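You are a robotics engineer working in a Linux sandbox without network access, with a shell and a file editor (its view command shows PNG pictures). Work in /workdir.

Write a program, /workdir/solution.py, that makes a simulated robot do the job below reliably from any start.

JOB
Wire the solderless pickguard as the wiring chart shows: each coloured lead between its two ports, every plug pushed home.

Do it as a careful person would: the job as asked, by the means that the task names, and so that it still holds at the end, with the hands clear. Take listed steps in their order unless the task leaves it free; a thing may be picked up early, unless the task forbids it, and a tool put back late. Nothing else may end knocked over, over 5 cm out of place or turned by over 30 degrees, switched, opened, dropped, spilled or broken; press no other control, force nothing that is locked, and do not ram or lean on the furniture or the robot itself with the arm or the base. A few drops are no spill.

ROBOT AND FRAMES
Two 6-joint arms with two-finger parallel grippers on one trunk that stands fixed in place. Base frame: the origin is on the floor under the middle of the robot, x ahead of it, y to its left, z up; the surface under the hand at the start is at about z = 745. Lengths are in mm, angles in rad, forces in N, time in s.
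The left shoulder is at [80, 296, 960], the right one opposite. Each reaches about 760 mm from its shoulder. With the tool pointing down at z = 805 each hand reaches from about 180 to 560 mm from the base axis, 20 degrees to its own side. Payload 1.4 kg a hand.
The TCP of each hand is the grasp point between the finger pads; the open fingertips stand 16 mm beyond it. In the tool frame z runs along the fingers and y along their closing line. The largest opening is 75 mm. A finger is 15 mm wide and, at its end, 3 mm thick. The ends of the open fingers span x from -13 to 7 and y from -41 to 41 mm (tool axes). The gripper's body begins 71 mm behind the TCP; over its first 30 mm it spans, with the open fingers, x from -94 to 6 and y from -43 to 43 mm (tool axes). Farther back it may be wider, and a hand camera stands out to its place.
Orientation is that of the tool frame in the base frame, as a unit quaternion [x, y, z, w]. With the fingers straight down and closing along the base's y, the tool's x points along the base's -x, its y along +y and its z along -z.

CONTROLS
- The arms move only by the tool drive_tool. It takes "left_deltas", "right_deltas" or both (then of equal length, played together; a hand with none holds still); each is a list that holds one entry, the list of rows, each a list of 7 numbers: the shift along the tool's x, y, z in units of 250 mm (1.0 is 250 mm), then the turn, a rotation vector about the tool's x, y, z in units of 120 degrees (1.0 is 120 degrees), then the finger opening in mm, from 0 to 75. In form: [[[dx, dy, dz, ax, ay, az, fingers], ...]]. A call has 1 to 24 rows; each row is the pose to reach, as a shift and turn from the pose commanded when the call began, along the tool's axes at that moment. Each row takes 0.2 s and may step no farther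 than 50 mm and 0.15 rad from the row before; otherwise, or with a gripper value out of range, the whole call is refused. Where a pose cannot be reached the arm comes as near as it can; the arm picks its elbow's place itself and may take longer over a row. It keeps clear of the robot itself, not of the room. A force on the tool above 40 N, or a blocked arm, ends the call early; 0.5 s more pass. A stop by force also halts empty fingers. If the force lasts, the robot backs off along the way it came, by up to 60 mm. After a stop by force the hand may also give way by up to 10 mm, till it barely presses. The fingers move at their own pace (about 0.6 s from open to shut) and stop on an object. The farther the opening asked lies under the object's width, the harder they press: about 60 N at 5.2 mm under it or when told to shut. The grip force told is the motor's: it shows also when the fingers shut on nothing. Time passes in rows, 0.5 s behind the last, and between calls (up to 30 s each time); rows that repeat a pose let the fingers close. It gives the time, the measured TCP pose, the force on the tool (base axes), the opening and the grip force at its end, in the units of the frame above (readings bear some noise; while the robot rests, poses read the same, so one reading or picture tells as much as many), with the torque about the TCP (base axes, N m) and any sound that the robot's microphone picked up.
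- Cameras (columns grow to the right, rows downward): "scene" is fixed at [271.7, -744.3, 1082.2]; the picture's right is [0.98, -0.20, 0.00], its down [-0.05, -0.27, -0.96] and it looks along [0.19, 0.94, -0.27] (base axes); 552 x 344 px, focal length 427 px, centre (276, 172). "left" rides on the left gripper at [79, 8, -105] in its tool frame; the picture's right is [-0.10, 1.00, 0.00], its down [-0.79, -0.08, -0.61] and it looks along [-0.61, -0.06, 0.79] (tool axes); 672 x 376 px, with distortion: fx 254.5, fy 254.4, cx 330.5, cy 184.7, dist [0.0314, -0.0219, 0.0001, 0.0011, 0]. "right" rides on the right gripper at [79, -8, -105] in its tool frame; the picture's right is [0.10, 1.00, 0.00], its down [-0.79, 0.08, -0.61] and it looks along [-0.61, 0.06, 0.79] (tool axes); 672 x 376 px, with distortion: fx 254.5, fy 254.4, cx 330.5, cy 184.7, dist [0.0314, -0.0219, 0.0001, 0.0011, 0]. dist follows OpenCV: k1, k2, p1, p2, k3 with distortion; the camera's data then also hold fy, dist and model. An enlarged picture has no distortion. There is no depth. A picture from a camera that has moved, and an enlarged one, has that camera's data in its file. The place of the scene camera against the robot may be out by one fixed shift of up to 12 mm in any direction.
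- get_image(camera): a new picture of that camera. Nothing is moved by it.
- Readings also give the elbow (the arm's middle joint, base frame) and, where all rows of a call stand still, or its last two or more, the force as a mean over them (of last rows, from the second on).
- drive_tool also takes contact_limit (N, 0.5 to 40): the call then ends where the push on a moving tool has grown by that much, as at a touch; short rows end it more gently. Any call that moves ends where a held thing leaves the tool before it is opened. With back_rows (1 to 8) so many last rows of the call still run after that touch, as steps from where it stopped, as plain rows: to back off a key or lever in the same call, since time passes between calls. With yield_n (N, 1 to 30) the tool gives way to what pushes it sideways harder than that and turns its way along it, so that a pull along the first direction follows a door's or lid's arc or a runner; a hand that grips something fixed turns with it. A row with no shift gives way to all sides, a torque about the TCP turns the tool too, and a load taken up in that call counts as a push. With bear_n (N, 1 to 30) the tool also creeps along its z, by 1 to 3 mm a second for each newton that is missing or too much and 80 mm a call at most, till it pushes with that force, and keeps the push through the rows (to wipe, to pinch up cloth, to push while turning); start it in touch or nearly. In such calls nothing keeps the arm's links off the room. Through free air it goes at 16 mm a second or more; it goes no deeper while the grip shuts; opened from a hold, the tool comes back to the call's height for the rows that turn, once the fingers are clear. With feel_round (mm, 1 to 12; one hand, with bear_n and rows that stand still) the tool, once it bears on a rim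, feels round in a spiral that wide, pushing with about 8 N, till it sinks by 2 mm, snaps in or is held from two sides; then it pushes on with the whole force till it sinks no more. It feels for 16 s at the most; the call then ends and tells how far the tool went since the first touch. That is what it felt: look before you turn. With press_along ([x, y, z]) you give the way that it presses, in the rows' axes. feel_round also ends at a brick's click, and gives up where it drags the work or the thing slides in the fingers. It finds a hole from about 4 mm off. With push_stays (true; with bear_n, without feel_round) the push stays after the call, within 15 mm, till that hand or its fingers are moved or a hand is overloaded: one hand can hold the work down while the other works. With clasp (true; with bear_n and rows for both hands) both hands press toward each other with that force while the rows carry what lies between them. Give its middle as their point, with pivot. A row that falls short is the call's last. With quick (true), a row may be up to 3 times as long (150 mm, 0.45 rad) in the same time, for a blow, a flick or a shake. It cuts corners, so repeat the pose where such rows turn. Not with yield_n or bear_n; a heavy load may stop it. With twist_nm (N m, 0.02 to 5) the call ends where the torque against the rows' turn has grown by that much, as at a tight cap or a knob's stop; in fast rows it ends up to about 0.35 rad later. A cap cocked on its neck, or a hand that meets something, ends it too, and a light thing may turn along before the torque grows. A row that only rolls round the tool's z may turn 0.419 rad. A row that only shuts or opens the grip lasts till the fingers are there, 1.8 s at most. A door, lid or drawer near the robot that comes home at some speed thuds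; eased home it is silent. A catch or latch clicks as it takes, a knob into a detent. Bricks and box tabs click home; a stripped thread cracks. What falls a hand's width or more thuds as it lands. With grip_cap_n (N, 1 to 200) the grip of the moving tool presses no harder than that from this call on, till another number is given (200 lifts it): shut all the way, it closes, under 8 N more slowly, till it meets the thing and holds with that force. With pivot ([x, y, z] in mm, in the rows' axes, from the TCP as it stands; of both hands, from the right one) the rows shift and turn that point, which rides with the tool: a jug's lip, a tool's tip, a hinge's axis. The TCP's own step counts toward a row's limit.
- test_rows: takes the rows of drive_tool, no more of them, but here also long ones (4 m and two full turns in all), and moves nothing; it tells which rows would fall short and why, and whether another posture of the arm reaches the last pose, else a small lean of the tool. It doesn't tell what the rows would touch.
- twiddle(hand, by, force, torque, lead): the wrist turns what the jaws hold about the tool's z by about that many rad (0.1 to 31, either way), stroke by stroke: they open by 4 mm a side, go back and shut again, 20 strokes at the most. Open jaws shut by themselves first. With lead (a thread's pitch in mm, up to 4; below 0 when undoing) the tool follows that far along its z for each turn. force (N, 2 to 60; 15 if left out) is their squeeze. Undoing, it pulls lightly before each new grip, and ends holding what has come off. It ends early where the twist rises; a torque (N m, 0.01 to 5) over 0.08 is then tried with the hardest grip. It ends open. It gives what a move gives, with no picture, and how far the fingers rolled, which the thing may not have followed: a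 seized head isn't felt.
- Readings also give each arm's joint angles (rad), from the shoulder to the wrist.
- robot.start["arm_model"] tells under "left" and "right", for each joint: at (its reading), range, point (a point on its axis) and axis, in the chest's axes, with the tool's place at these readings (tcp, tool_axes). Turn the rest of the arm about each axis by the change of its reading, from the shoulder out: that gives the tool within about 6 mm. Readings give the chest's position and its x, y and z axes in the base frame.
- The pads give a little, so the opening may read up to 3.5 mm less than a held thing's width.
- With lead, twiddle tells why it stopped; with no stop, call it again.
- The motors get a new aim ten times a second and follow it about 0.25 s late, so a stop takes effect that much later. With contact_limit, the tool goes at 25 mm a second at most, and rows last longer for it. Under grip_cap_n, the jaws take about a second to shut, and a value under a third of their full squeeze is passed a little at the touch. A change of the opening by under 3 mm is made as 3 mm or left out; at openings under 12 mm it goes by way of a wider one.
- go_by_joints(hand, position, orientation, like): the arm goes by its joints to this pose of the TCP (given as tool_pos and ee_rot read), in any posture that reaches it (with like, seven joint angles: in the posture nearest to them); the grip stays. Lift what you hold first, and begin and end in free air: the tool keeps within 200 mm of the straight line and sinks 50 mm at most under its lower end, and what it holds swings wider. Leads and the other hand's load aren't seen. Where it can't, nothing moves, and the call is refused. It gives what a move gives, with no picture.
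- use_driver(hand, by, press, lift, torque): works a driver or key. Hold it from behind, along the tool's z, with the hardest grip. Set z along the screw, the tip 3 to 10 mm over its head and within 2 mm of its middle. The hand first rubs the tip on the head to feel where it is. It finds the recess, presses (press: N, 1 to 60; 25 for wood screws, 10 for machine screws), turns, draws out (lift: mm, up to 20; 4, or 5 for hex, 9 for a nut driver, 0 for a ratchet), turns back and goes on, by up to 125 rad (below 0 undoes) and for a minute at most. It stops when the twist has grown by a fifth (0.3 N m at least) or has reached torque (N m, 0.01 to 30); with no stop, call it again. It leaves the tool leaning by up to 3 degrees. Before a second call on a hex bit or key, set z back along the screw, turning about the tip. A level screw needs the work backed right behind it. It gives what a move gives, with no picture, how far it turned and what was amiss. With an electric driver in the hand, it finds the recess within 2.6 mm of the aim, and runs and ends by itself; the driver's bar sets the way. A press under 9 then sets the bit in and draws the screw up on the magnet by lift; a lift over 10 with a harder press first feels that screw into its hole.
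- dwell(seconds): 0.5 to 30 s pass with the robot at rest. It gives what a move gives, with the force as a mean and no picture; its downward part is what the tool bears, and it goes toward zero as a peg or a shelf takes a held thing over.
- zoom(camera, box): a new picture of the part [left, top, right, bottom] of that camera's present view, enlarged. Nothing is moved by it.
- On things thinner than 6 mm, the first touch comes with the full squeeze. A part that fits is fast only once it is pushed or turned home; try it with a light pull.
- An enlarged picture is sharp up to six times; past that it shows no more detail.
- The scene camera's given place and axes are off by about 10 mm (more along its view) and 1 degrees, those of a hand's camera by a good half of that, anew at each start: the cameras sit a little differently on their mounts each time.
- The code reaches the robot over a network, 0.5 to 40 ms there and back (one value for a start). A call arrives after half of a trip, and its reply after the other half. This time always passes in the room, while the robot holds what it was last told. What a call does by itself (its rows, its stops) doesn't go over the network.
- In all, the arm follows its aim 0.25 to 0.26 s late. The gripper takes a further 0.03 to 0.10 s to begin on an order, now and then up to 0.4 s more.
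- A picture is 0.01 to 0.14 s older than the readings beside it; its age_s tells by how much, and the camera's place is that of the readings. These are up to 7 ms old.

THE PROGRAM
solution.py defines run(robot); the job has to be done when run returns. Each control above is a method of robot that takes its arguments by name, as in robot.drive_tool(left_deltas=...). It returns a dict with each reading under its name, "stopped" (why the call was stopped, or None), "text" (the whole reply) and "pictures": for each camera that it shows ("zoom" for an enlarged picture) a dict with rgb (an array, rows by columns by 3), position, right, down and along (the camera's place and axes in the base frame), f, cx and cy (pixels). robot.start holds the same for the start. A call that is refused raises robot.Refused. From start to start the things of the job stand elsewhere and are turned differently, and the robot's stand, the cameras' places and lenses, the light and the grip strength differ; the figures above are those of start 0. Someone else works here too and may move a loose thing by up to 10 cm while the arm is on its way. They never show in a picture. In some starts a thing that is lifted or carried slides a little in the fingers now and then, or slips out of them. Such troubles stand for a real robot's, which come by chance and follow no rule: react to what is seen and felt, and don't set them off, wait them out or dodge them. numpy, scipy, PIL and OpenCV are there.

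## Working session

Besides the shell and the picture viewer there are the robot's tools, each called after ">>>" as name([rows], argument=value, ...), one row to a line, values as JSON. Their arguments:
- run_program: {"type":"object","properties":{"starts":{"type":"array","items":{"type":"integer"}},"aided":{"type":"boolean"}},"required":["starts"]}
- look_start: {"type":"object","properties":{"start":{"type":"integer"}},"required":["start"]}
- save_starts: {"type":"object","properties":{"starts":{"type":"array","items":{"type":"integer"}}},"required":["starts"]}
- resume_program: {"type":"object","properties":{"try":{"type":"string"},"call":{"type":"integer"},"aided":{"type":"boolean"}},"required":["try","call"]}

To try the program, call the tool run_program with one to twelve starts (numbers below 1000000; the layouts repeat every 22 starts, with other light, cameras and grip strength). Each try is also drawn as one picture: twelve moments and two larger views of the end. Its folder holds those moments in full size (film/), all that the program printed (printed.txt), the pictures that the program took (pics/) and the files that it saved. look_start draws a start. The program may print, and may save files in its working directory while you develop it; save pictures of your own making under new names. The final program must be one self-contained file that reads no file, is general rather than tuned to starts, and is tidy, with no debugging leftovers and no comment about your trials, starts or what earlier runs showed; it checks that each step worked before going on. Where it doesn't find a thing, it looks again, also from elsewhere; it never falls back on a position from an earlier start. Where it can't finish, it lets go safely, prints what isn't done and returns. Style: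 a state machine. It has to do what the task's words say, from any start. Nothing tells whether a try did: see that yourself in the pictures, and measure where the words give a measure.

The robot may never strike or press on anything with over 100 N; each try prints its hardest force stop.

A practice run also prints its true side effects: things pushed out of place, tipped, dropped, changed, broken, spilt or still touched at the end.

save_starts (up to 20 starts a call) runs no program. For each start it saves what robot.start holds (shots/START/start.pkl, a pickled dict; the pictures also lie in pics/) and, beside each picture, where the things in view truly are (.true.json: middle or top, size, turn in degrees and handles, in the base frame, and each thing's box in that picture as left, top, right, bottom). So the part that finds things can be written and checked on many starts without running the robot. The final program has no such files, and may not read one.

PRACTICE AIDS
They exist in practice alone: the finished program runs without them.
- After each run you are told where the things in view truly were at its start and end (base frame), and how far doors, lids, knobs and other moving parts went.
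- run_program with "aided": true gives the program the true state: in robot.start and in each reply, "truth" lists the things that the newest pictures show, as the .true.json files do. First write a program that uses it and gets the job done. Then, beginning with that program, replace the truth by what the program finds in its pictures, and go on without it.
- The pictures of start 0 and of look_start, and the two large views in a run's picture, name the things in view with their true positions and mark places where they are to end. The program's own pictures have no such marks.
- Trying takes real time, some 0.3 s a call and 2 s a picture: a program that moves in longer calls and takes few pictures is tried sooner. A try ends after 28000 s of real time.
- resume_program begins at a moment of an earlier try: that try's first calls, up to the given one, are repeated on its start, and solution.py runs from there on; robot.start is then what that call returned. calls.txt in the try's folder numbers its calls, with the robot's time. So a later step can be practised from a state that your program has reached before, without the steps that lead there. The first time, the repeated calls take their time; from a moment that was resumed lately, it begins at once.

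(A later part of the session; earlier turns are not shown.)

```bash
cd /workdir; cat dev/pair.py dev/plan.py
```

```text
from skills import *

# ---------------------------------------------------------------------------
# Taking both plugs of a lead, one in each hand
# ---------------------------------------------------------------------------

APART = 104.0


def lift_clear(hand, centre=None):
    """Raise the held plug, in an arc about the other end of its cord if that is known, till that end hangs free."""
    start = hand.pose
    boot, lean = apply(start @ hand.hold, BOOT), np.degrees(np.arctan2(start[0, 2], -start[2, 2]))
    if boot[2] > 250:
        return
    centre = boot * (1, 1, 0) + 26 * UP if centre is None else centre
    out, poses = (boot - centre) * (1, 1, 0), []
    for k, (a, radius) in enumerate(((15, 141), (30, 138), (45, 136), (62, 135), (70, 175))):
        place = centre + unit(out) * min(np.linalg.norm(out), radius * np.cos(a * DEGREE))
        place[2] = max(boot[2], centre[2] + radius * np.sin(a * DEGREE))
        poses.append(shift(*(place - boot)) @ blend(start, pointing(start[:3, 3], lean + 15), k / 5))
    hand.go(poses, pace=12)
    hand.go([pointing(poses[-1][:3, 3] + 70 * UP, lean + 27)], pace=20)


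def present(holder, setbacks):
    """Hold the lead high, with the fingers level and the cord leaving toward the other arm; after setbacks, otherwise."""
    s, flip = holder.side, -1 if setbacks % 3 == 2 else 1
    pose = pointing((0, 0, 0), 78) @ turn("z", -78 * s * flip * np.sign(holder.hold[0, 0]))
    back = -(turn("z", -58 * s) @ pose @ holder.hold)[:3, 0]
    heading = -s * np.clip(s * np.degrees(np.arctan2(back[1], back[0])), 0, 64)
    holder.go_base([shift(460, 150 * s, 1320 - 40 * (setbacks % 2)) @ turn("z", heading) @ pose], pace=25)


def hanging_from(holder):
    """The usual frame of the plug that hangs from a held one: its top faces the other arm."""
    boot = apply(holder.pose @ holder.hold, BOOT + (26, 0, -21)) - (CORD - 22) * UP
    top = -(holder.bench.base @ turn("z", 46 * holder.side))[:3, 0]
    return frame(np.c_[UP, np.cross(top, UP), top], boot) @ shift(*-BOOT)


def sight_hanging(hand, plug, usual, lean):
    """Bring the free hand before the hanging plug, and find that. A lead that lay loose may hang in any way."""
    trust = 0.2 if hand.other.square and plug.facing < 0 else 0.05
    for back, reach in ((70, 34), (120, 62)):
        hand.go([usual @ inv(upright_hold(lean)) @ shift(0, 0, -back)], 50, pace=40)
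        seen = sight_loose(hand, plug.colour, usual, reach, 180, trust)
        if seen is not None:
            return seen
    raise Trouble(f"the {plug.colour} plug is not seen hanging from its cord")


def arrangements(hand, hanging):
    """Ways to reach a plug that hangs askew: how good each is, the shift and the turn of the whole lead, and the lean."""
    holder, middle = hand.other, apply(hanging, MIDDLE)
    steps = shift(-50, 40 * hand.side, -90), shift(0, 110 * hand.side, -90)
    for lean in LEANS[::2]:
        poses = [hanging @ inv(upright_hold(lean)) @ shift(0, 0, -back) for back in (0, 70)]
        gap = min(cdist(apply(holder.pose, hand_points(11)), apply(pose, hand_points(40))).min() for pose in poses)
        for step, degrees in product(steps, range(-105, 106, 15)) if gap > 18 else ():
            motion = step @ about(middle, turn("z", degrees))
            room = min(holder.room(motion @ holder.pose), 0.5)
            if room > 0.05:
                room = min(room, *(hand.room(motion @ pose) for pose in poses))
            if room > 0.05:
                yield room + min(gap, 40) / 100 - abs(degrees) / 1000 - abs(lean - 26) / 100, step, motion, lean


def arrange(hand, plug, hanging):
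    """Turn the lead so that the free hand can reach a plug that hangs askew. Gives the plug's frame, and the lean."""
    options = list(arrangements(hand, hanging))
    if not options:
        raise Trouble(f"the {plug.colour} plug hangs out of reach")
    _, step, motion, lean = max(options, key=lambda option: option[0])
    hand.bench.note('arrange', hand, lean=lean, motion=untwist(about(-apply(hanging, MIDDLE), motion)))  # DEV
    go_together({hand.other: [motion @ hand.other.pose], hand: [step @ hand.pose @ shift(0, 0, -40)]}, pace=20)
    hanging = motion @ hanging
    middle, goal = apply(hanging, MIDDLE), hanging @ inv(upright_hold(lean)) @ shift(0, 0, -70)
    way = [blend(hand.pose, goal, share) for share in (0.2, 0.4, 0.6, 0.8)]
    hand.go([*(frame(pose[:3, :3], middle + 110 * unit(pose[:3, 3] - middle)) for pose in way), goal], pace=25)
    seen = sight_loose(hand, plug.colour, hanging, 28, 60, 0.1)
    if seen is None:
        raise Trouble(f"the {plug.colour} plug is lost from sight")
    return seen, lean


def close_in(hand, plug, seen, pose_for, opening):
    """Bring the pads round a free plug by sight; pose_for(frame) gives the tool's pose for that. Gives the plug's frame."""
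    for step in range(8):
        goal = pose_for(seen)
        miss = apply(inv(hand.pose) @ goal, PADS) - PADS
        if (np.abs(miss) < ((2.0, 3.0, 1.3) if step < 4 else (3.5, 5.0, 4.0))).all():
            break
        if step < 2:
            hand.go([goal @ shift(0, 0, -30 * (step == 0))], opening, pace=12)
        else:
            hand.creep(hand.pose @ shift(*miss))
        seen = sight_loose(hand, plug.colour, seen, 10, 40, 0.2)
        if seen is None:
            raise Trouble(f"the {plug.colour} plug is lost from sight")
    return seen


def catch(hand, plug, lean):
    """Grip the plug that hangs from the other hand, from its top."""
    usual = hanging_from(hand.other)
    seen = sight_hanging(hand, plug, usual, lean)
    if angle(seen, usual) > 40:
        seen, lean = arrange(hand, plug, seen)
    seen = close_in(hand, plug, seen, lambda seen: seen @ inv(upright_hold(lean)), 36)
    shut_on(hand, plug, seen, True)
    plug.facing = 1
    hand.close = hand.shot(NOSE_VIEW, 5.5)
    sight_held(hand)


def part_hands(holder, catcher):
    """Take the hands from one above the other to side by side."""
    s, base = holder.side, holder.bench.base
    go_together({holder: [base @ pointing((460, 135 * s, 1220), 65, -25 * s) @ turn("z", 10 * s)],
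                 catcher: [base @ pointing((460, 40 * s, 1160), 85, 40 * s)]})


def bring_down(first, hole):
    """Take both plugs down to the board: the first hand's over the hole, the other's beside it."""
    second = first.other
    pose = lambda hand, place, tilt: shift(*(HOLES[hole] + place)) @ turn("x", -tilt * hand.side) @ inv(hand.hold)
    for swing in np.radians((0, 20, 40)):
        x, y = -APART * np.sin(swing), APART * np.cos(swing) * second.side
        waiting = pose(second, (x, y, 80), 26), pose(second, (x, y, 50), 32)
        if min(map(second.room, waiting)) > 0.08:
            break
    go_together({first: [pose(first, 75 * UP, 12)], second: [waiting[0]]})
    second.fix()
    first.fix()
    go_together({first: [pose(first, 24 * UP, 0)], second: [waiting[1]]})
    first.fix()


def lay_down(hand):
    """Let go of a plug from just above the board, or above the free front of its base if it is held high."""
    place = (hand.pose @ hand.hold)[:3, 3]
    if place[2] > TRAVEL:
        place[:2] = -105, 70 + 45 * hand.side
        hand.go([grasp_pose(place * (1, 1, 0), 40, 250)])
    place[2] = hand.bench.clear_height([place], 30)[0] + NOSE + 6
    hand.go([grasp_pose(place, 20)], pace=15)
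    withdraw(hand)


# ---------------------------------------------------------------------------
# Picking up a plug that lies loose
# ---------------------------------------------------------------------------


def top_grasps(hands, lying):
    """Ways to grip a lying plug from above, across two flat sides: the cost of each, the hand and its pose."""
    middle, points, bench = apply(lying, MIDDLE), hand_points(OPEN + 2), hands[0].bench
    for axis, lean in product((*lying[:3, 1:3].T, *-lying[:3, 1:3].T), (0, 12, 24)):
        yaw = np.degrees(np.arctan2(-axis[0], axis[1]))
        pose = shift(*middle) @ turn("y", -lean) @ pointing((0, 0, 0), 0, yaw) @ shift(0, 0, -12)
        skew, hull = np.degrees(np.arccos(min(1, pose[:3, 1] @ axis))), apply(pose, points)
        lift = max(0, (bench.clear_height(hull, 2) + 1.5 - hull[:, 2]).max())
        pose = shift(0, 0, lift) @ pose
        for hand in hands if skew < 35 and lift < 5 else ():
            room = min(0.3, *(hand.room(pose @ shift(0, 0, -back)) for back in (0, 50)))
            aside = apply(inv(bench.base), middle)[1] * hand.side
            if room > 0.06:
                yield lift + skew / 8 + abs(yaw) / 60 - 5 * room - aside / 200, hand, pose


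def loose_plugs(hand, colour):
    """The frames of the plugs of a colour that lie in the hand's view."""
    hand.fix()
    found = [sight_loose(hand, colour, shift(*(place - MIDDLE)), 14, 180, 0) for place in patches(hand, colour)]
    return [lying for lying in found if lying is not None]


def pick_up(hand, plug, lying, pose):
    """Grip a lying plug, for which a tool pose has been chosen from afar. The hold is a makeshift one."""
    travel(hand, pose @ shift(0, 0, -50), OPEN + 2)
    hand.fix()
    lying = sight_loose(hand, plug.colour, lying, 18, 180, 0.05)
    grasps = [] if lying is None else list(top_grasps([hand], lying))
    if not grasps:
        raise Trouble(f"the {plug.colour} plug cannot be gripped where it lies")
    pose = min(grasps, key=lambda option: option[0] + angle(option[2], pose) / 30)[2]
    pose_for = lambda seen: shift(*(apply(seen, MIDDLE) - apply(lying, MIDDLE))) @ pose
    shut_on(hand, plug, close_in(hand, plug, lying, pose_for, OPEN + 2), False)
from pair import *

# ---------------------------------------------------------------------------
# Planning. Where a hand cannot reach a port, it puts its plug into a free one
# for the time being, and the plugs are then moved on one at a time.
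# ---------------------------------------------------------------------------

CATCH_LEAN = 24

# Each side of the board is wired from the outside in, so that no slack lies on a free port.
LEFT_LEADS, RIGHT_LEADS, MIDDLE_LEAD = ("white", "yellow", "red"), ("orange", "black", "purple", "green"), "blue"


def least_lean(hand, place):
    """The least lean with which a hand works at a place with ease, else at all; None if it is out of reach."""
    for lean in LEANS:
        room = min(hand.room(shift(5, 0, 0) @ grasp_pose(place, lean, height)) for height in (30, 0))
        if room > (0.2 if lean < CATCH_LEAN else 0.1):
            return lean
    return None


def spans(a, b):
    """Whether a cord is long enough for plugs in these two ports."""
    return np.linalg.norm(HOLES[a] - HOLES[b]) < CORD - 30


def in_line(a, b):
    """Whether the cord of a plug in one port is likely to lie on another."""
    x, y, _ = HOLES[b] - HOLES[a]
    return x > 25 and abs(y) < 0.9 * x


def left_of(a, b):
    """Whether one place is left of another. Of two that are nearly in line, the nearer counts as the left one."""
    return (a - b) @ (-0.1, 1, 0) > 0


def crosses(start, goal, fixed):
    """Whether a plug has to pass its partner on its way, which leaves a coil in the cord."""
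    return left_of(start, fixed) != left_of(goal, fixed)


def outward(colour):
    """The side of the board, along its y, on which the slack of a lead is laid."""
    return 1 if colour in LEFT_LEADS else -1


def lifted_way(colour, start, port, fixed):
    """The way to a port for a plug whose partner is seated: so high that the cord does not drag round other plugs.

    A plug that ends up as the outer one goes out with the slack before it comes in.
    """
    outer = {fixed, port} == set(CHART[colour]) and left_of(HOLES[port], HOLES[fixed]) == (outward(colour) > 0)
    end = HOLES[fixed] + (8, 100 * outward(colour), 0) if outer else HOLES[port]
    places = np.linspace(start, end, 7)
    apart = np.linalg.norm((places - HOLES[fixed])[:, :2], axis=1)
    places[:, 2] = PORT_TOP + np.sqrt(np.maximum((CORD - 42) ** 2 - apart ** 2, 35 ** 2))
    return places


class Planner:
    def __init__(self, bench):
        self.hands, self.to_base = bench.hands, inv(bench.base)
        self.lean = {(hand, port): least_lean(hand, HOLES[port]) for hand in self.hands for port in PORTS}
        self.misses = Counter()

    @contextmanager
    def trying(self, hand, port):
        """A hand that falls short of a port has to lean more there. One that misses it had better use another."""
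        try:
            yield
        except OutOfReach:
            self.lean[hand, port] = next((lean for lean in LEANS if lean > (self.lean[hand, port] or 99) + 4), None)
            self.walks.cache_clear()
            raise
        except Missed:
            self.misses[hand, port] += 1
            self.walks.cache_clear()
            raise

    def strain(self, hand, port, lean):
        """The cost of plugging into a port, in moves of a plug. An arm that has to lean far aims badly."""
        return lean / 100 + 1.5 * (lean >= CATCH_LEAN) + 3 * self.misses[hand, port]

    def leftward(self, place):
        return apply(self.to_base, place)[1]

    def nearest_hand(self, place):
        """The lean and the hand that best reach a place."""
        options = [(least_lean(hand, place) or 99, hand) for hand in self.hands]
        lean, hand = min(options, key=lambda option: (option[0], -option[1].side * self.leftward(place)))
        if lean not in LEANS:
            raise Trouble("a plug is out of reach")
        return lean, hand

    def mover(self, a, b):
        """The strain, the lean and the hand that take a plug from one port to another; None if neither hand can."""
        leans = {hand: max(self.lean[hand, a], self.lean[hand, b]) for hand in self.hands
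                 if self.lean[hand, a] and self.lean[hand, b]}
        options = [(self.strain(hand, b, lean), lean, hand) for hand, lean in leans.items()]
        side = self.leftward((HOLES[a] + HOLES[b]) / 2)
        return min(options, key=lambda option: (option[0], -option[2].side * side), default=None)

    @lru_cache(None)
    def walks(self, goal, taken):
        """For each pair of ports that a lead's plugs may stand in: the cost of going on to the goal, and the next pair."""
        best, queue = {}, [(0.0, goal, goal), (0.0, goal[::-1], goal)]
        free = [port for port in PORTS if port not in taken]
        movers = {pair: self.mover(*pair) for pair in product(PORTS, PORTS)}
        while queue:
            cost, pair, after = heapq.heappop(queue)
            if pair in best:
                continue
            best[pair] = cost, after
            for k, port in product((0, 1), free):
                moved, fixed = pair[k], pair[1 - k]
                before = (fixed, port) if k else (port, fixed)
                if before not in best and port not in pair and spans(port, fixed) and movers[port, moved]:
                    risk = 4 * crosses(HOLES[port], HOLES[moved], HOLES[fixed]) + 5 * in_line(fixed, moved)
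                    heapq.heappush(queue, (cost + 1 + movers[port, moved][0] + risk, before, pair))
        return best

    def ports_for(self, hand):
        """The ports that a hand can serve, with the plug as it holds it or may catch it, and the strain of each."""
        limit = max(LEANS[0], lean_of(hand.hold) + 3.9) if hand.plug else CATCH_LEAN
        leans = {port: self.lean[hand, port] or 99 for port in PORTS}
        return {port: self.strain(hand, port, lean) for port, lean in leans.items() if lean <= limit}

    def first_ports(self, colour, taken, left, right):
        """The best two ports to put a lead's plugs into first, among those given for each hand."""
        options = [(cost + 4 * left_of(HOLES[b], HOLES[a]) + left[a] + right[b], (a, b))
                   for (a, b), (cost, _) in self.walks(CHART[colour], taken).items()
                   if a in left and b in right and taken.isdisjoint((a, b))]
        if not options:
            raise Trouble(f"the ports of the {colour} lead are out of reach")
        return min(options)[1]

    def order(self):
        """The side of the board that is farther from the robot's middle comes first, while the other's ports are free."""
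        sides = LEFT_LEADS + RIGHT_LEADS if self.leftward(np.zeros(3)) > 0 else RIGHT_LEADS + LEFT_LEADS
        return [*sides, MIDDLE_LEAD]


def doubtful(planner, plugs, side):
    """Those plugs on one side of the board that do not show well down in their ports, seen from above."""
    place = np.array([-75, 40 if side > 0 else -90, 170])
    hand = planner.nearest_hand(place * (1, 1, 0.3))[1]
    travel(hand, pointing(place, 15), 75)
    hand.fix()
    for plug in plugs:
        if (HOLES[plug.hole][1] + 30) * side > 0:
            fit = hand.look_closely(apply(inv(hand.pose), HOLES[plug.hole] + 9 * UP), hand.pose @ hand.mount)
            standing = sight_standing(hand, plug, fit.camera)
            if standing is None or standing[2, 3] > PORT_TOP + 0.7:
                yield plug
```

```bash
cd /workdir; cat dev/machine.py dev/devlog.py
```

```text
from plan import *

# ---------------------------------------------------------------------------
# The state machine
# ---------------------------------------------------------------------------

State = Enum("State", "CALIBRATE LOCATE SURVEY CHOOSE TAKE FETCH LIFT CATCH LOWER SEAT WALK PRESS CHECK RECOVER FINISH DONE")
MAX_SETBACKS, MAX_PRESSES = 8, 2
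BOARD_LOOKOUTS = ((320, 125, 975), (390, 105, 1000), (260, 105, 1000), (330, 230, 1000))
RACK_LOOKOUTS = ((-45, 190, 220), (-90, 150, 220), (-20, 230, 220))
PLUG_LOOKOUTS = ((-90, 280, 190), (-140, 150, 220), (0, 220, 190), (-60, 60, 190))


class Job:
    """Each state is the method of its name, and returns the next state."""

    def __init__(self, robot):
        self.robot, self.bench = robot, Bench()
        self.hands = self.bench.hands = [Hand(robot, name, self.bench) for name in ("left", "right")]
        self.planner, self.setbacks = None, Counter()
        self.colour, self.targets, self.first, self.pivot = None, {}, None, None

    def run(self):
        state = State.CALIBRATE
        while state is not State.DONE:
            self.bench.note('state', job=self, state=state)  # DEV
            try:
                state = getattr(self, state.name.lower())()
            except (Trouble, self.robot.Refused) as trouble:
                print(f"{state.name}: {trouble}")
                self.bench.note('trouble', job=self, trouble=trouble)  # DEV
                self.setbacks[self.colour] += 1
                state = State.RECOVER if self.setbacks[self.colour] < MAX_SETBACKS + 3 else State.FINISH

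    @property
    def lead(self):
        return [plug for plug in self.bench.plugs if plug.colour == self.colour]

    @property
    def holders(self):
        return [hand for hand in self.hands if hand.plug]

    def wired(self, colour):
        return {plug.hole for plug in self.bench.plugs if plug.colour == colour} == set(CHART[colour])

    def taken_ports(self):
        return frozenset(plug.hole for plug in self.bench.plugs if plug.colour != self.colour and plug.hole in PORTS)

    def choose_ports(self):
        """Choose the port for each hand. A plug whose partner is on its way stays where it is."""
        staying = {plug.hole: 0 for plug in self.lead if plug.hole in PORTS and self.holders}
        options = [staying if staying and not hand.plug else self.planner.ports_for(hand) for hand in self.hands]
        self.targets = dict(zip(self.hands, self.planner.first_ports(self.colour, self.taken_ports(), *options)))

    def lean_for(self, hand):
        return self.planner.lean[hand, self.targets[hand]] or CATCH_LEAN

    def calibrate(self):
        """Find how each camera sits on its gripper."""
        waiting = self.hands
        for lean in (20, 45, 5):
            go_together({hand: [self.bench.base @ pointing((290, 330 * hand.side, 990), lean)] for hand in waiting}, pace=40)
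            waiting = [hand for hand in waiting if not hand.calibrate()]
            if not waiting:
                break
        return State.LOCATE

    def locate(self):
        """Find the board."""
        for x, y, z in BOARD_LOOKOUTS:
            go_together({hand: [self.bench.base @ pointing((x, y * hand.side, z), 5)] for hand in self.hands}, pace=40)
            fits = {hand: find_board(hand.mask(hand.shot(), 3), self.bench) for hand in self.hands}
            poses = {hand: fit.camera @ inv(hand.mount) for hand, fit in fits.items() if fit}
            boards = [hand.read @ inv(pose) for hand, pose in poses.items()]
            if boards:
                board = blend(boards[0], boards[-1], 0.5)
                self.bench.base = inv(shift(*board[:3, 3]) @ turn("z", np.arctan2(board[1, 0], board[0, 0]) / DEGREE))
                for hand, pose in poses.items():
                    self.bench.note('board', hand, fit=fits[hand])  # DEV
                    hand.learn(pose)
                return State.SURVEY
        raise Trouble("the pickguard is not seen")

    def survey(self):
        """Find which lead belongs to which row of the racks."""
        for x, y, z in RACK_LOOKOUTS:
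            go_together({hand: [pointing((x, y * hand.side, z), 5)] for hand in self.hands}, pace=40)
            for hand in self.hands:
                hand.fix()
                hand.white = white_of(hand)
            colours = read_racks(self.hands)
            if colours:
                self.bench.plugs = [Plug(colour, 1 if x < 0 else -1, f"rack {x:+d} {y:+d}")
                                    for colour, y in zip(colours, RACK_ROWS) for x in RACK_ENDS]
                self.planner = Planner(self.bench)
                return State.CHOOSE
        raise Trouble("the leads are not seen")

    def choose(self):
        """Choose the next lead, and what it needs."""
        todo = [colour for colour in self.planner.order() if self.setbacks[colour] < MAX_SETBACKS]
        proud = {plug.colour for plug in self.bench.plugs if plug.proud and plug.presses < MAX_PRESSES}
        self.colour = next((colour for colour in todo if not self.wired(colour) or colour in proud), None)
        if self.colour is None:
            return State.CHECK
        if all(plug.hole in PORTS for plug in self.lead):
            return State.PRESS if self.wired(self.colour) else State.WALK
        self.choose_ports()
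        return State.TAKE

    def take(self):
        """Draw one plug of the lead out of its hole."""
        plug = min(self.lead, key=lambda plug: (plug.hole is None, plug.facing < 0))
        if plug.hole is None:
            return State.FETCH
        place = HOLES[plug.hole]
        self.pivot = place * (-0.9, 1, 1) + BOOT[2] * UP if plug.hole in RACK_HOLES else None
        lean, hand = self.planner.nearest_hand(place)
        if not grasp(hand, plug, max(lean, self.lean_for(hand))):
            return State.TAKE
        draw(hand)
        return State.LIFT

    def fetch(self):
        """Search for a lead with both plugs loose, first on the side of its rack, and pick one plug up."""
        skip = self.setbacks[self.colour] % len(PLUG_LOOKOUTS)
        for x, y, z in PLUG_LOOKOUTS[skip:] + PLUG_LOOKOUTS[:skip]:
            for hand in self.hands[::1 if self.lead[0].row > 0 else -1]:
                lookout = pointing((x, y * hand.side, z), 5)
                if hand.room(lookout) < 0.05:
                    continue
                travel(hand, lookout, 75)
                found = loose_plugs(hand, self.colour)
                grasps = [(*option, lying) for lying in found for option in top_grasps(self.hands, lying)]
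                if grasps:
                    _, hand, pose, lying = min(grasps, key=lambda option: option[0])
                    self.pivot = next((apply(other, BOOT) for other in found if other is not lying), None)
                    pick_up(hand, self.lead[0], lying, pose)
                    return State.LIFT
        raise Trouble(f"no plug of the {self.colour} lead is seen where it can be gripped")

    def lift(self):
        """Lift the held plug till the other one hangs from it."""
        holder, pivot, self.pivot = self.holders[0], self.pivot, None
        self.bench.partner(holder.plug).hole = None
        lift_clear(holder, pivot)
        return State.CATCH

    def catch(self):
        """Grip the hanging plug with the free hand. A plug in a makeshift hold is then let hang in its turn."""
        holder = self.holders[0]
        catcher = holder.other
        present(holder, self.setbacks[self.colour])
        catch(catcher, self.bench.partner(holder.plug), self.lean_for(catcher))
        part_hands(holder, catcher)
        if holder.square:
            return State.LOWER
        holder.go_base([pointing((450, 135 * holder.side, 1110), 50, -15 * holder.side)])
        withdraw(holder)
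        return State.CATCH

    def lower(self):
        """Bring both plugs down. The slack will lie on the side of the hand that goes second."""
        self.choose_ports()
        ports, final = self.targets, set(self.targets.values()) == set(CHART[self.colour])
        self.first = max(self.hands, key=lambda hand: (in_line(ports[hand.other], ports[hand]),
                                                       (hand.side == outward(self.colour)) != final))
        bring_down(self.first, ports[self.first])
        return State.SEAT

    def seat(self):
        """Push one held plug home."""
        hand = self.first if self.first.plug else self.first.other
        port, way = self.targets[hand], ()
        if not hand.other.plug:
            rest(hand.other)
            hand.fix()
            if hand is self.first:
                way = lifted_way(self.colour, (hand.pose @ hand.hold)[:3, 3], port, self.bench.partner(hand.plug).hole)
        with self.planner.trying(hand, port):
            carry(hand, port, way)
            insert(hand, port)
        leave(hand)
        return State.SEAT if self.holders else State.CHOOSE

    def walk(self):
        """Draw out a plug that stands in a port for the time being, to move it on."""
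        ports = tuple(plug.hole for plug in self.lead)
        walks = self.planner.walks(CHART[self.colour], self.taken_ports())
        if ports not in walks or not self.taken_ports().isdisjoint(CHART[self.colour]):
            raise Trouble(f"the ports of the {self.colour} lead are taken or out of reach")
        plug, goal = next((plug, goal) for plug, goal in zip(self.lead, walks[ports][1]) if plug.hole != goal)
        _, lean, self.first = self.planner.mover(plug.hole, goal)
        self.targets[self.first] = goal
        with self.planner.trying(self.first, plug.hole):
            if not grasp(self.first, plug, lean):
                return State.CHOOSE
        draw(self.first)
        return State.SEAT

    def press(self):
        """Push home a plug that stands proud of its port."""
        plug = next(plug for plug in self.lead if plug.proud and plug.presses < MAX_PRESSES)
        plug.presses, plug.proud = plug.presses + 1, False
        lean, hand = self.planner.nearest_hand(HOLES[plug.hole])
        if grasp(hand, plug, lean):
            press(hand, hand.force[2], NOSE)
            leave(hand)
        return State.CHOOSE

    def check(self):
        """Look whether every plug is well down in its port, from close by where that is in doubt."""
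        seated = [plug for plug in self.bench.plugs if plug.hole in PORTS and self.wired(plug.colour)]
        for plug in [plug for side in (1, -1) for plug in doubtful(self.planner, seated, side)]:
            lean, hand = self.planner.nearest_hand(HOLES[plug.hole])
            standing = inspect(hand, plug, lean)
            plug.proud = standing is not None and standing[2, 3] > PORT_TOP + 0.5
        amiss = [plug for plug in seated if plug.hole is None or plug.proud and plug.presses < MAX_PRESSES]
        self.setbacks.update(plug.colour for plug in amiss)
        return State.CHOOSE if any(self.setbacks[plug.colour] < MAX_SETBACKS for plug in amiss) else State.FINISH

    def recover(self):
        """Find out what the hands still hold, and go on from there."""
        if self.setbacks[None] >= MAX_SETBACKS:
            return State.FINISH
        if self.planner is None:
            return State.LOCATE
        for hand in self.hands:
            hand.settle()
            if hand.width < 7 or hand.plug and hand.plug.hole:
                let_go(hand)
        for hand in self.holders:
            partner = self.bench.partner(hand.plug)
            if not hand.square and (hand.other.plug or partner.hole in PORTS):
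                let_go(hand)
        for hand in self.hands:
            if not hand.plug:
                withdraw(hand)
        if self.setbacks[self.colour] >= MAX_SETBACKS:
            self.put_away()
        if len(self.holders) != 1:
            return State.LOWER if self.holders else State.CHOOSE
        self.first = self.holders[0]
        if self.bench.partner(self.first.plug).hole not in PORTS:
            return State.LIFT
        self.first.rise(np.clip(PORT_TOP + 45 - self.first.pose[2, 3], 0, 25), pace=8)
        self.choose_ports()
        return State.SEAT

    def put_away(self):
        """Give up the lead in hand."""
        for hand in self.holders:
            if hand.other.plug:
                withdraw(hand)
            else:
                lay_down(hand)

    def finish(self):
        """Clear the hands, and tell what is not done."""
        for step in (self.put_away, *(partial(withdraw, hand) for hand in self.hands)):
            try:
                step()
            except (Trouble, self.robot.Refused) as trouble:
                print(f"FINISH: {trouble}")
        undone = [f"the {colour} lead is not wired" for colour in CHART if not self.wired(colour)]
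        undone += [f"the {plug.colour} plug in {plug.hole} may not be home" for plug in self.bench.plugs if plug.proud]
        print("Not done: " + "; ".join(undone) + "." if undone else "All leads are wired and pushed home.")
        return State.DONE


def run(robot):
    Job(robot).run()
"""development logging"""
import machine
from machine import *
import pickle,time,traceback
np.set_printoptions(precision=2,suppress=True,linewidth=220)
class Spy:
    def __init__(s,robot): s.r=robot; s.start=robot.start; s.Refused=robot.Refused; s.n=0; s.z=-1; s.last=robot.start
    def __getattr__(s,k):
        f=getattr(s.r,k)
        def g(**kw):
            r=f(**kw); s.n+=1; s.lastany=r; s.last=r if 't' in r else s.last
            if k=='zoom': s.z+=1; r['pictures']['zoom']['index']=s.z
            return r
        return g
def snapshot(job):
    hs=[{k:(job.bench.plugs.index(v) if k=='plug' and v else v) for k,v in vars(h).items() if k not in('robot','bench','wide','close')} for h in job.hands]
    return dict(hands=hs,base=job.bench.base,plugs=[dict(vars(p)) for p in job.bench.plugs],pivot=job.pivot,colour=job.colour,targets={h.name:t for h,t in job.targets.items()},first=job.first and job.first.name,setbacks=job.setbacks.copy(),lean=job.planner and {(h.name,p):l for (h,p),l in job.planner.lean.items()})
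def restore(job,s):
    b=job.bench; b.base=s['base']; b.plugs=[]
    for d in s['plugs']: p=Plug(d['colour'],d['facing'],'NECK'); vars(p).update(d); b.plugs.append(p)
    N={h.name:h for h in job.hands}
    for h,d in zip(job.hands,s['hands']):
        vars(h).update(d); h.plug=None if d['plug'] is None else b.plugs[d['plug']]
    job.pivot,job.colour,job.setbacks=s['pivot'],s['colour'],s['setbacks']; job.targets={N[k]:v for k,v in s['targets'].items()}; job.first=N.get(s['first'])
    if s['lean']: job.planner=Planner(b); pass
class Log:
    def __init__(s,spy,hook=None): s.spy=spy; s.ev=[]; s.f=open('notes.txt','w'); s.hook=hook; s.snaps={}; s.t0=time.time(); s.say('start',time.strftime('%H:%M:%S')); s.c0=time.process_time()
    def say(s,*a): print(f"{s.spy.n} t{s.spy.last['t']}",*a,file=s.f,flush=True)
    def __call__(s,kind,hand=None,**k):
        if kind in('state','trouble'):
            job=k['job']; s.snaps[s.spy.n]=pickle.dumps((snapshot(job),k['state'].name if kind=='state' else 'RECOVER'))
            if kind=='state': s.say('=====',k['state'].name,job.colour,list(job.targets.values()),'real %.0f cpu %.0f'%(time.time()-s.t0,time.process_time()-s.c0))
            else: s.say('!!!!! TROUBLE',k['trouble'])
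            if s.hook: s.hook(kind,job,k.get('state'))
            return
        e=dict(kind=kind,n=s.spy.n); fit=k.pop('fit',None); plug=k.pop('plug',None)
        if hand is not None: e.update(hand=hand.name,mount=hand.mount,width=hand.width,read=hand.read,joints=hand.joints,pose=hand.pose,plugs=[(p.colour,p.facing,p.hole) for p in hand.bench.plugs])
        if fit is not None: e.update(camera=fit.camera,share=fit.share,count=fit.count,pics=[t.shot.picture.get('index') for t in getattr(fit,'traces',[])])
        if plug is not None: e['plug']=(plug.colour,plug.facing,plug.hole)
        h=hand.name[0] if hand else ''
        if kind=='drive':
            ex=[l for l in k['reply']['text'].split('\n') if not l.startswith(('left_','right_','chest','t:','left joints','right joints','stops so far'))]
            if ex or k['reply']['stopped']: s.say(h,'drive',ex,k['reply']['stopped'],'F',hand.force,'w',hand.width)
            return
        e.update(k); s.ev.append(e)
        if kind=='fix':
            T=fit.camera@inv(hand.mount); P=k['prior']@inv(hand.mount)
            s.say(h,'  fix',T[:3,3],'jump',T[:3,3]-P[:3,3],'%.1f deg share %.2f'%(angle(T,P),fit.share),fit.count,e['pics'],'w',hand.width)
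        elif 'frame' in k:
            F=k['frame']; s.say(h,'   ',kind,e.get('plug',''),F[:3,3],'up',np.degrees(F[:3,2][:2]),'yaw %.0f'%np.degrees(np.arctan2(F[1,0],F[0,0])),'share %.2f'%fit.share,fit.count,e['pics'],*(['merit %.2f'%k['merit'],'off %.0f deg'%angle(inv(fit.camera),k['expected']),(inv(fit.camera)-k['expected'])[:3,3]] if 'merit' in k else []))
        elif kind=='held': H=k['hold']; s.say(h,'    held',H[:3,3],'lean %.1f a %.1f t %.1f score %.2f'%(lean_of(H),k['a'],k['t'],k['sc']),k['pics'])
        elif fit is not None: s.say(h,kind,fit.camera[:3,3],'share %.2f'%fit.share,fit.count,e['pics'])
        else: s.say(h,'    ',kind,*[f'{a}={np.round(b,2) if isinstance(b,(float,np.ndarray)) else b}' for a,b in k.items() if a!='camera'])
    def save(s): pickle.dump(s.ev,open('log.pkl','wb')); pickle.dump(s.snaps,open('snaps.pkl','wb'))
def launch(robot,hook=None,resume=None,body=None,state=None):
    """resume=(run folder prefix, call number as in notes.txt)"""
    import glob
    spy=Spy(robot); first=None
    if resume:
        snap,first=pickle.loads(pickle.load(open(glob.glob(f'/workdir/runs/{resume[0]}*')[0]+'/snaps.pkl','rb'))[resume[1]])
        spy.start=dict(pickle.load(open('/workdir/shots/0/start.pkl','rb'))); spy.n=resume[1]; spy.last=robot.start if 't' in robot.start else {'t':0}
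    job=Job(spy); log=job.bench.note=Log(spy,hook)
    if resume: restore(job,snap); first=State[state or first]; job.calibrate=lambda: first
    try:
        if body: body(job)
        else: job.run()
    except StopIteration: pass
    finally: log.say('END real %.0f cpu %.0f'%(time.time()-log.t0,time.process_time()-log.c0)); log.save()
    return job
def overview(job,y=0,x=-60,z=150,hand=None):
    hand=hand or job.hands[int(job.planner.leftward((x,y,0))<0)]
    travel(hand,pointing((x,y,z),20),75); s=hand.shot((20,0,90),2); job.bench.note('OVERVIEW',hand,pics=[s.picture['index']])
def scene(job,p,zoom=3):
    c=job.robot.start['pictures']['scene']; bench=job.bench
    d=apply(inv(bench.base),p)-c['position'];u=c['cx']+c['f']*d@c['right']/(d@c['along']);v=c['cy']+c['f']*d@c['down']/(d@c['along']);w,h=276/zoom,172/zoom
    u=np.clip(u,w,552-w);v=np.clip(v,h,344-h)
    r=job.robot.zoom(camera='scene',box=[int(u-w),int(v-h),int(u+w),int(v+h)]); bench.note.say('SCENE',r['pictures']['zoom']['index']); return r
```

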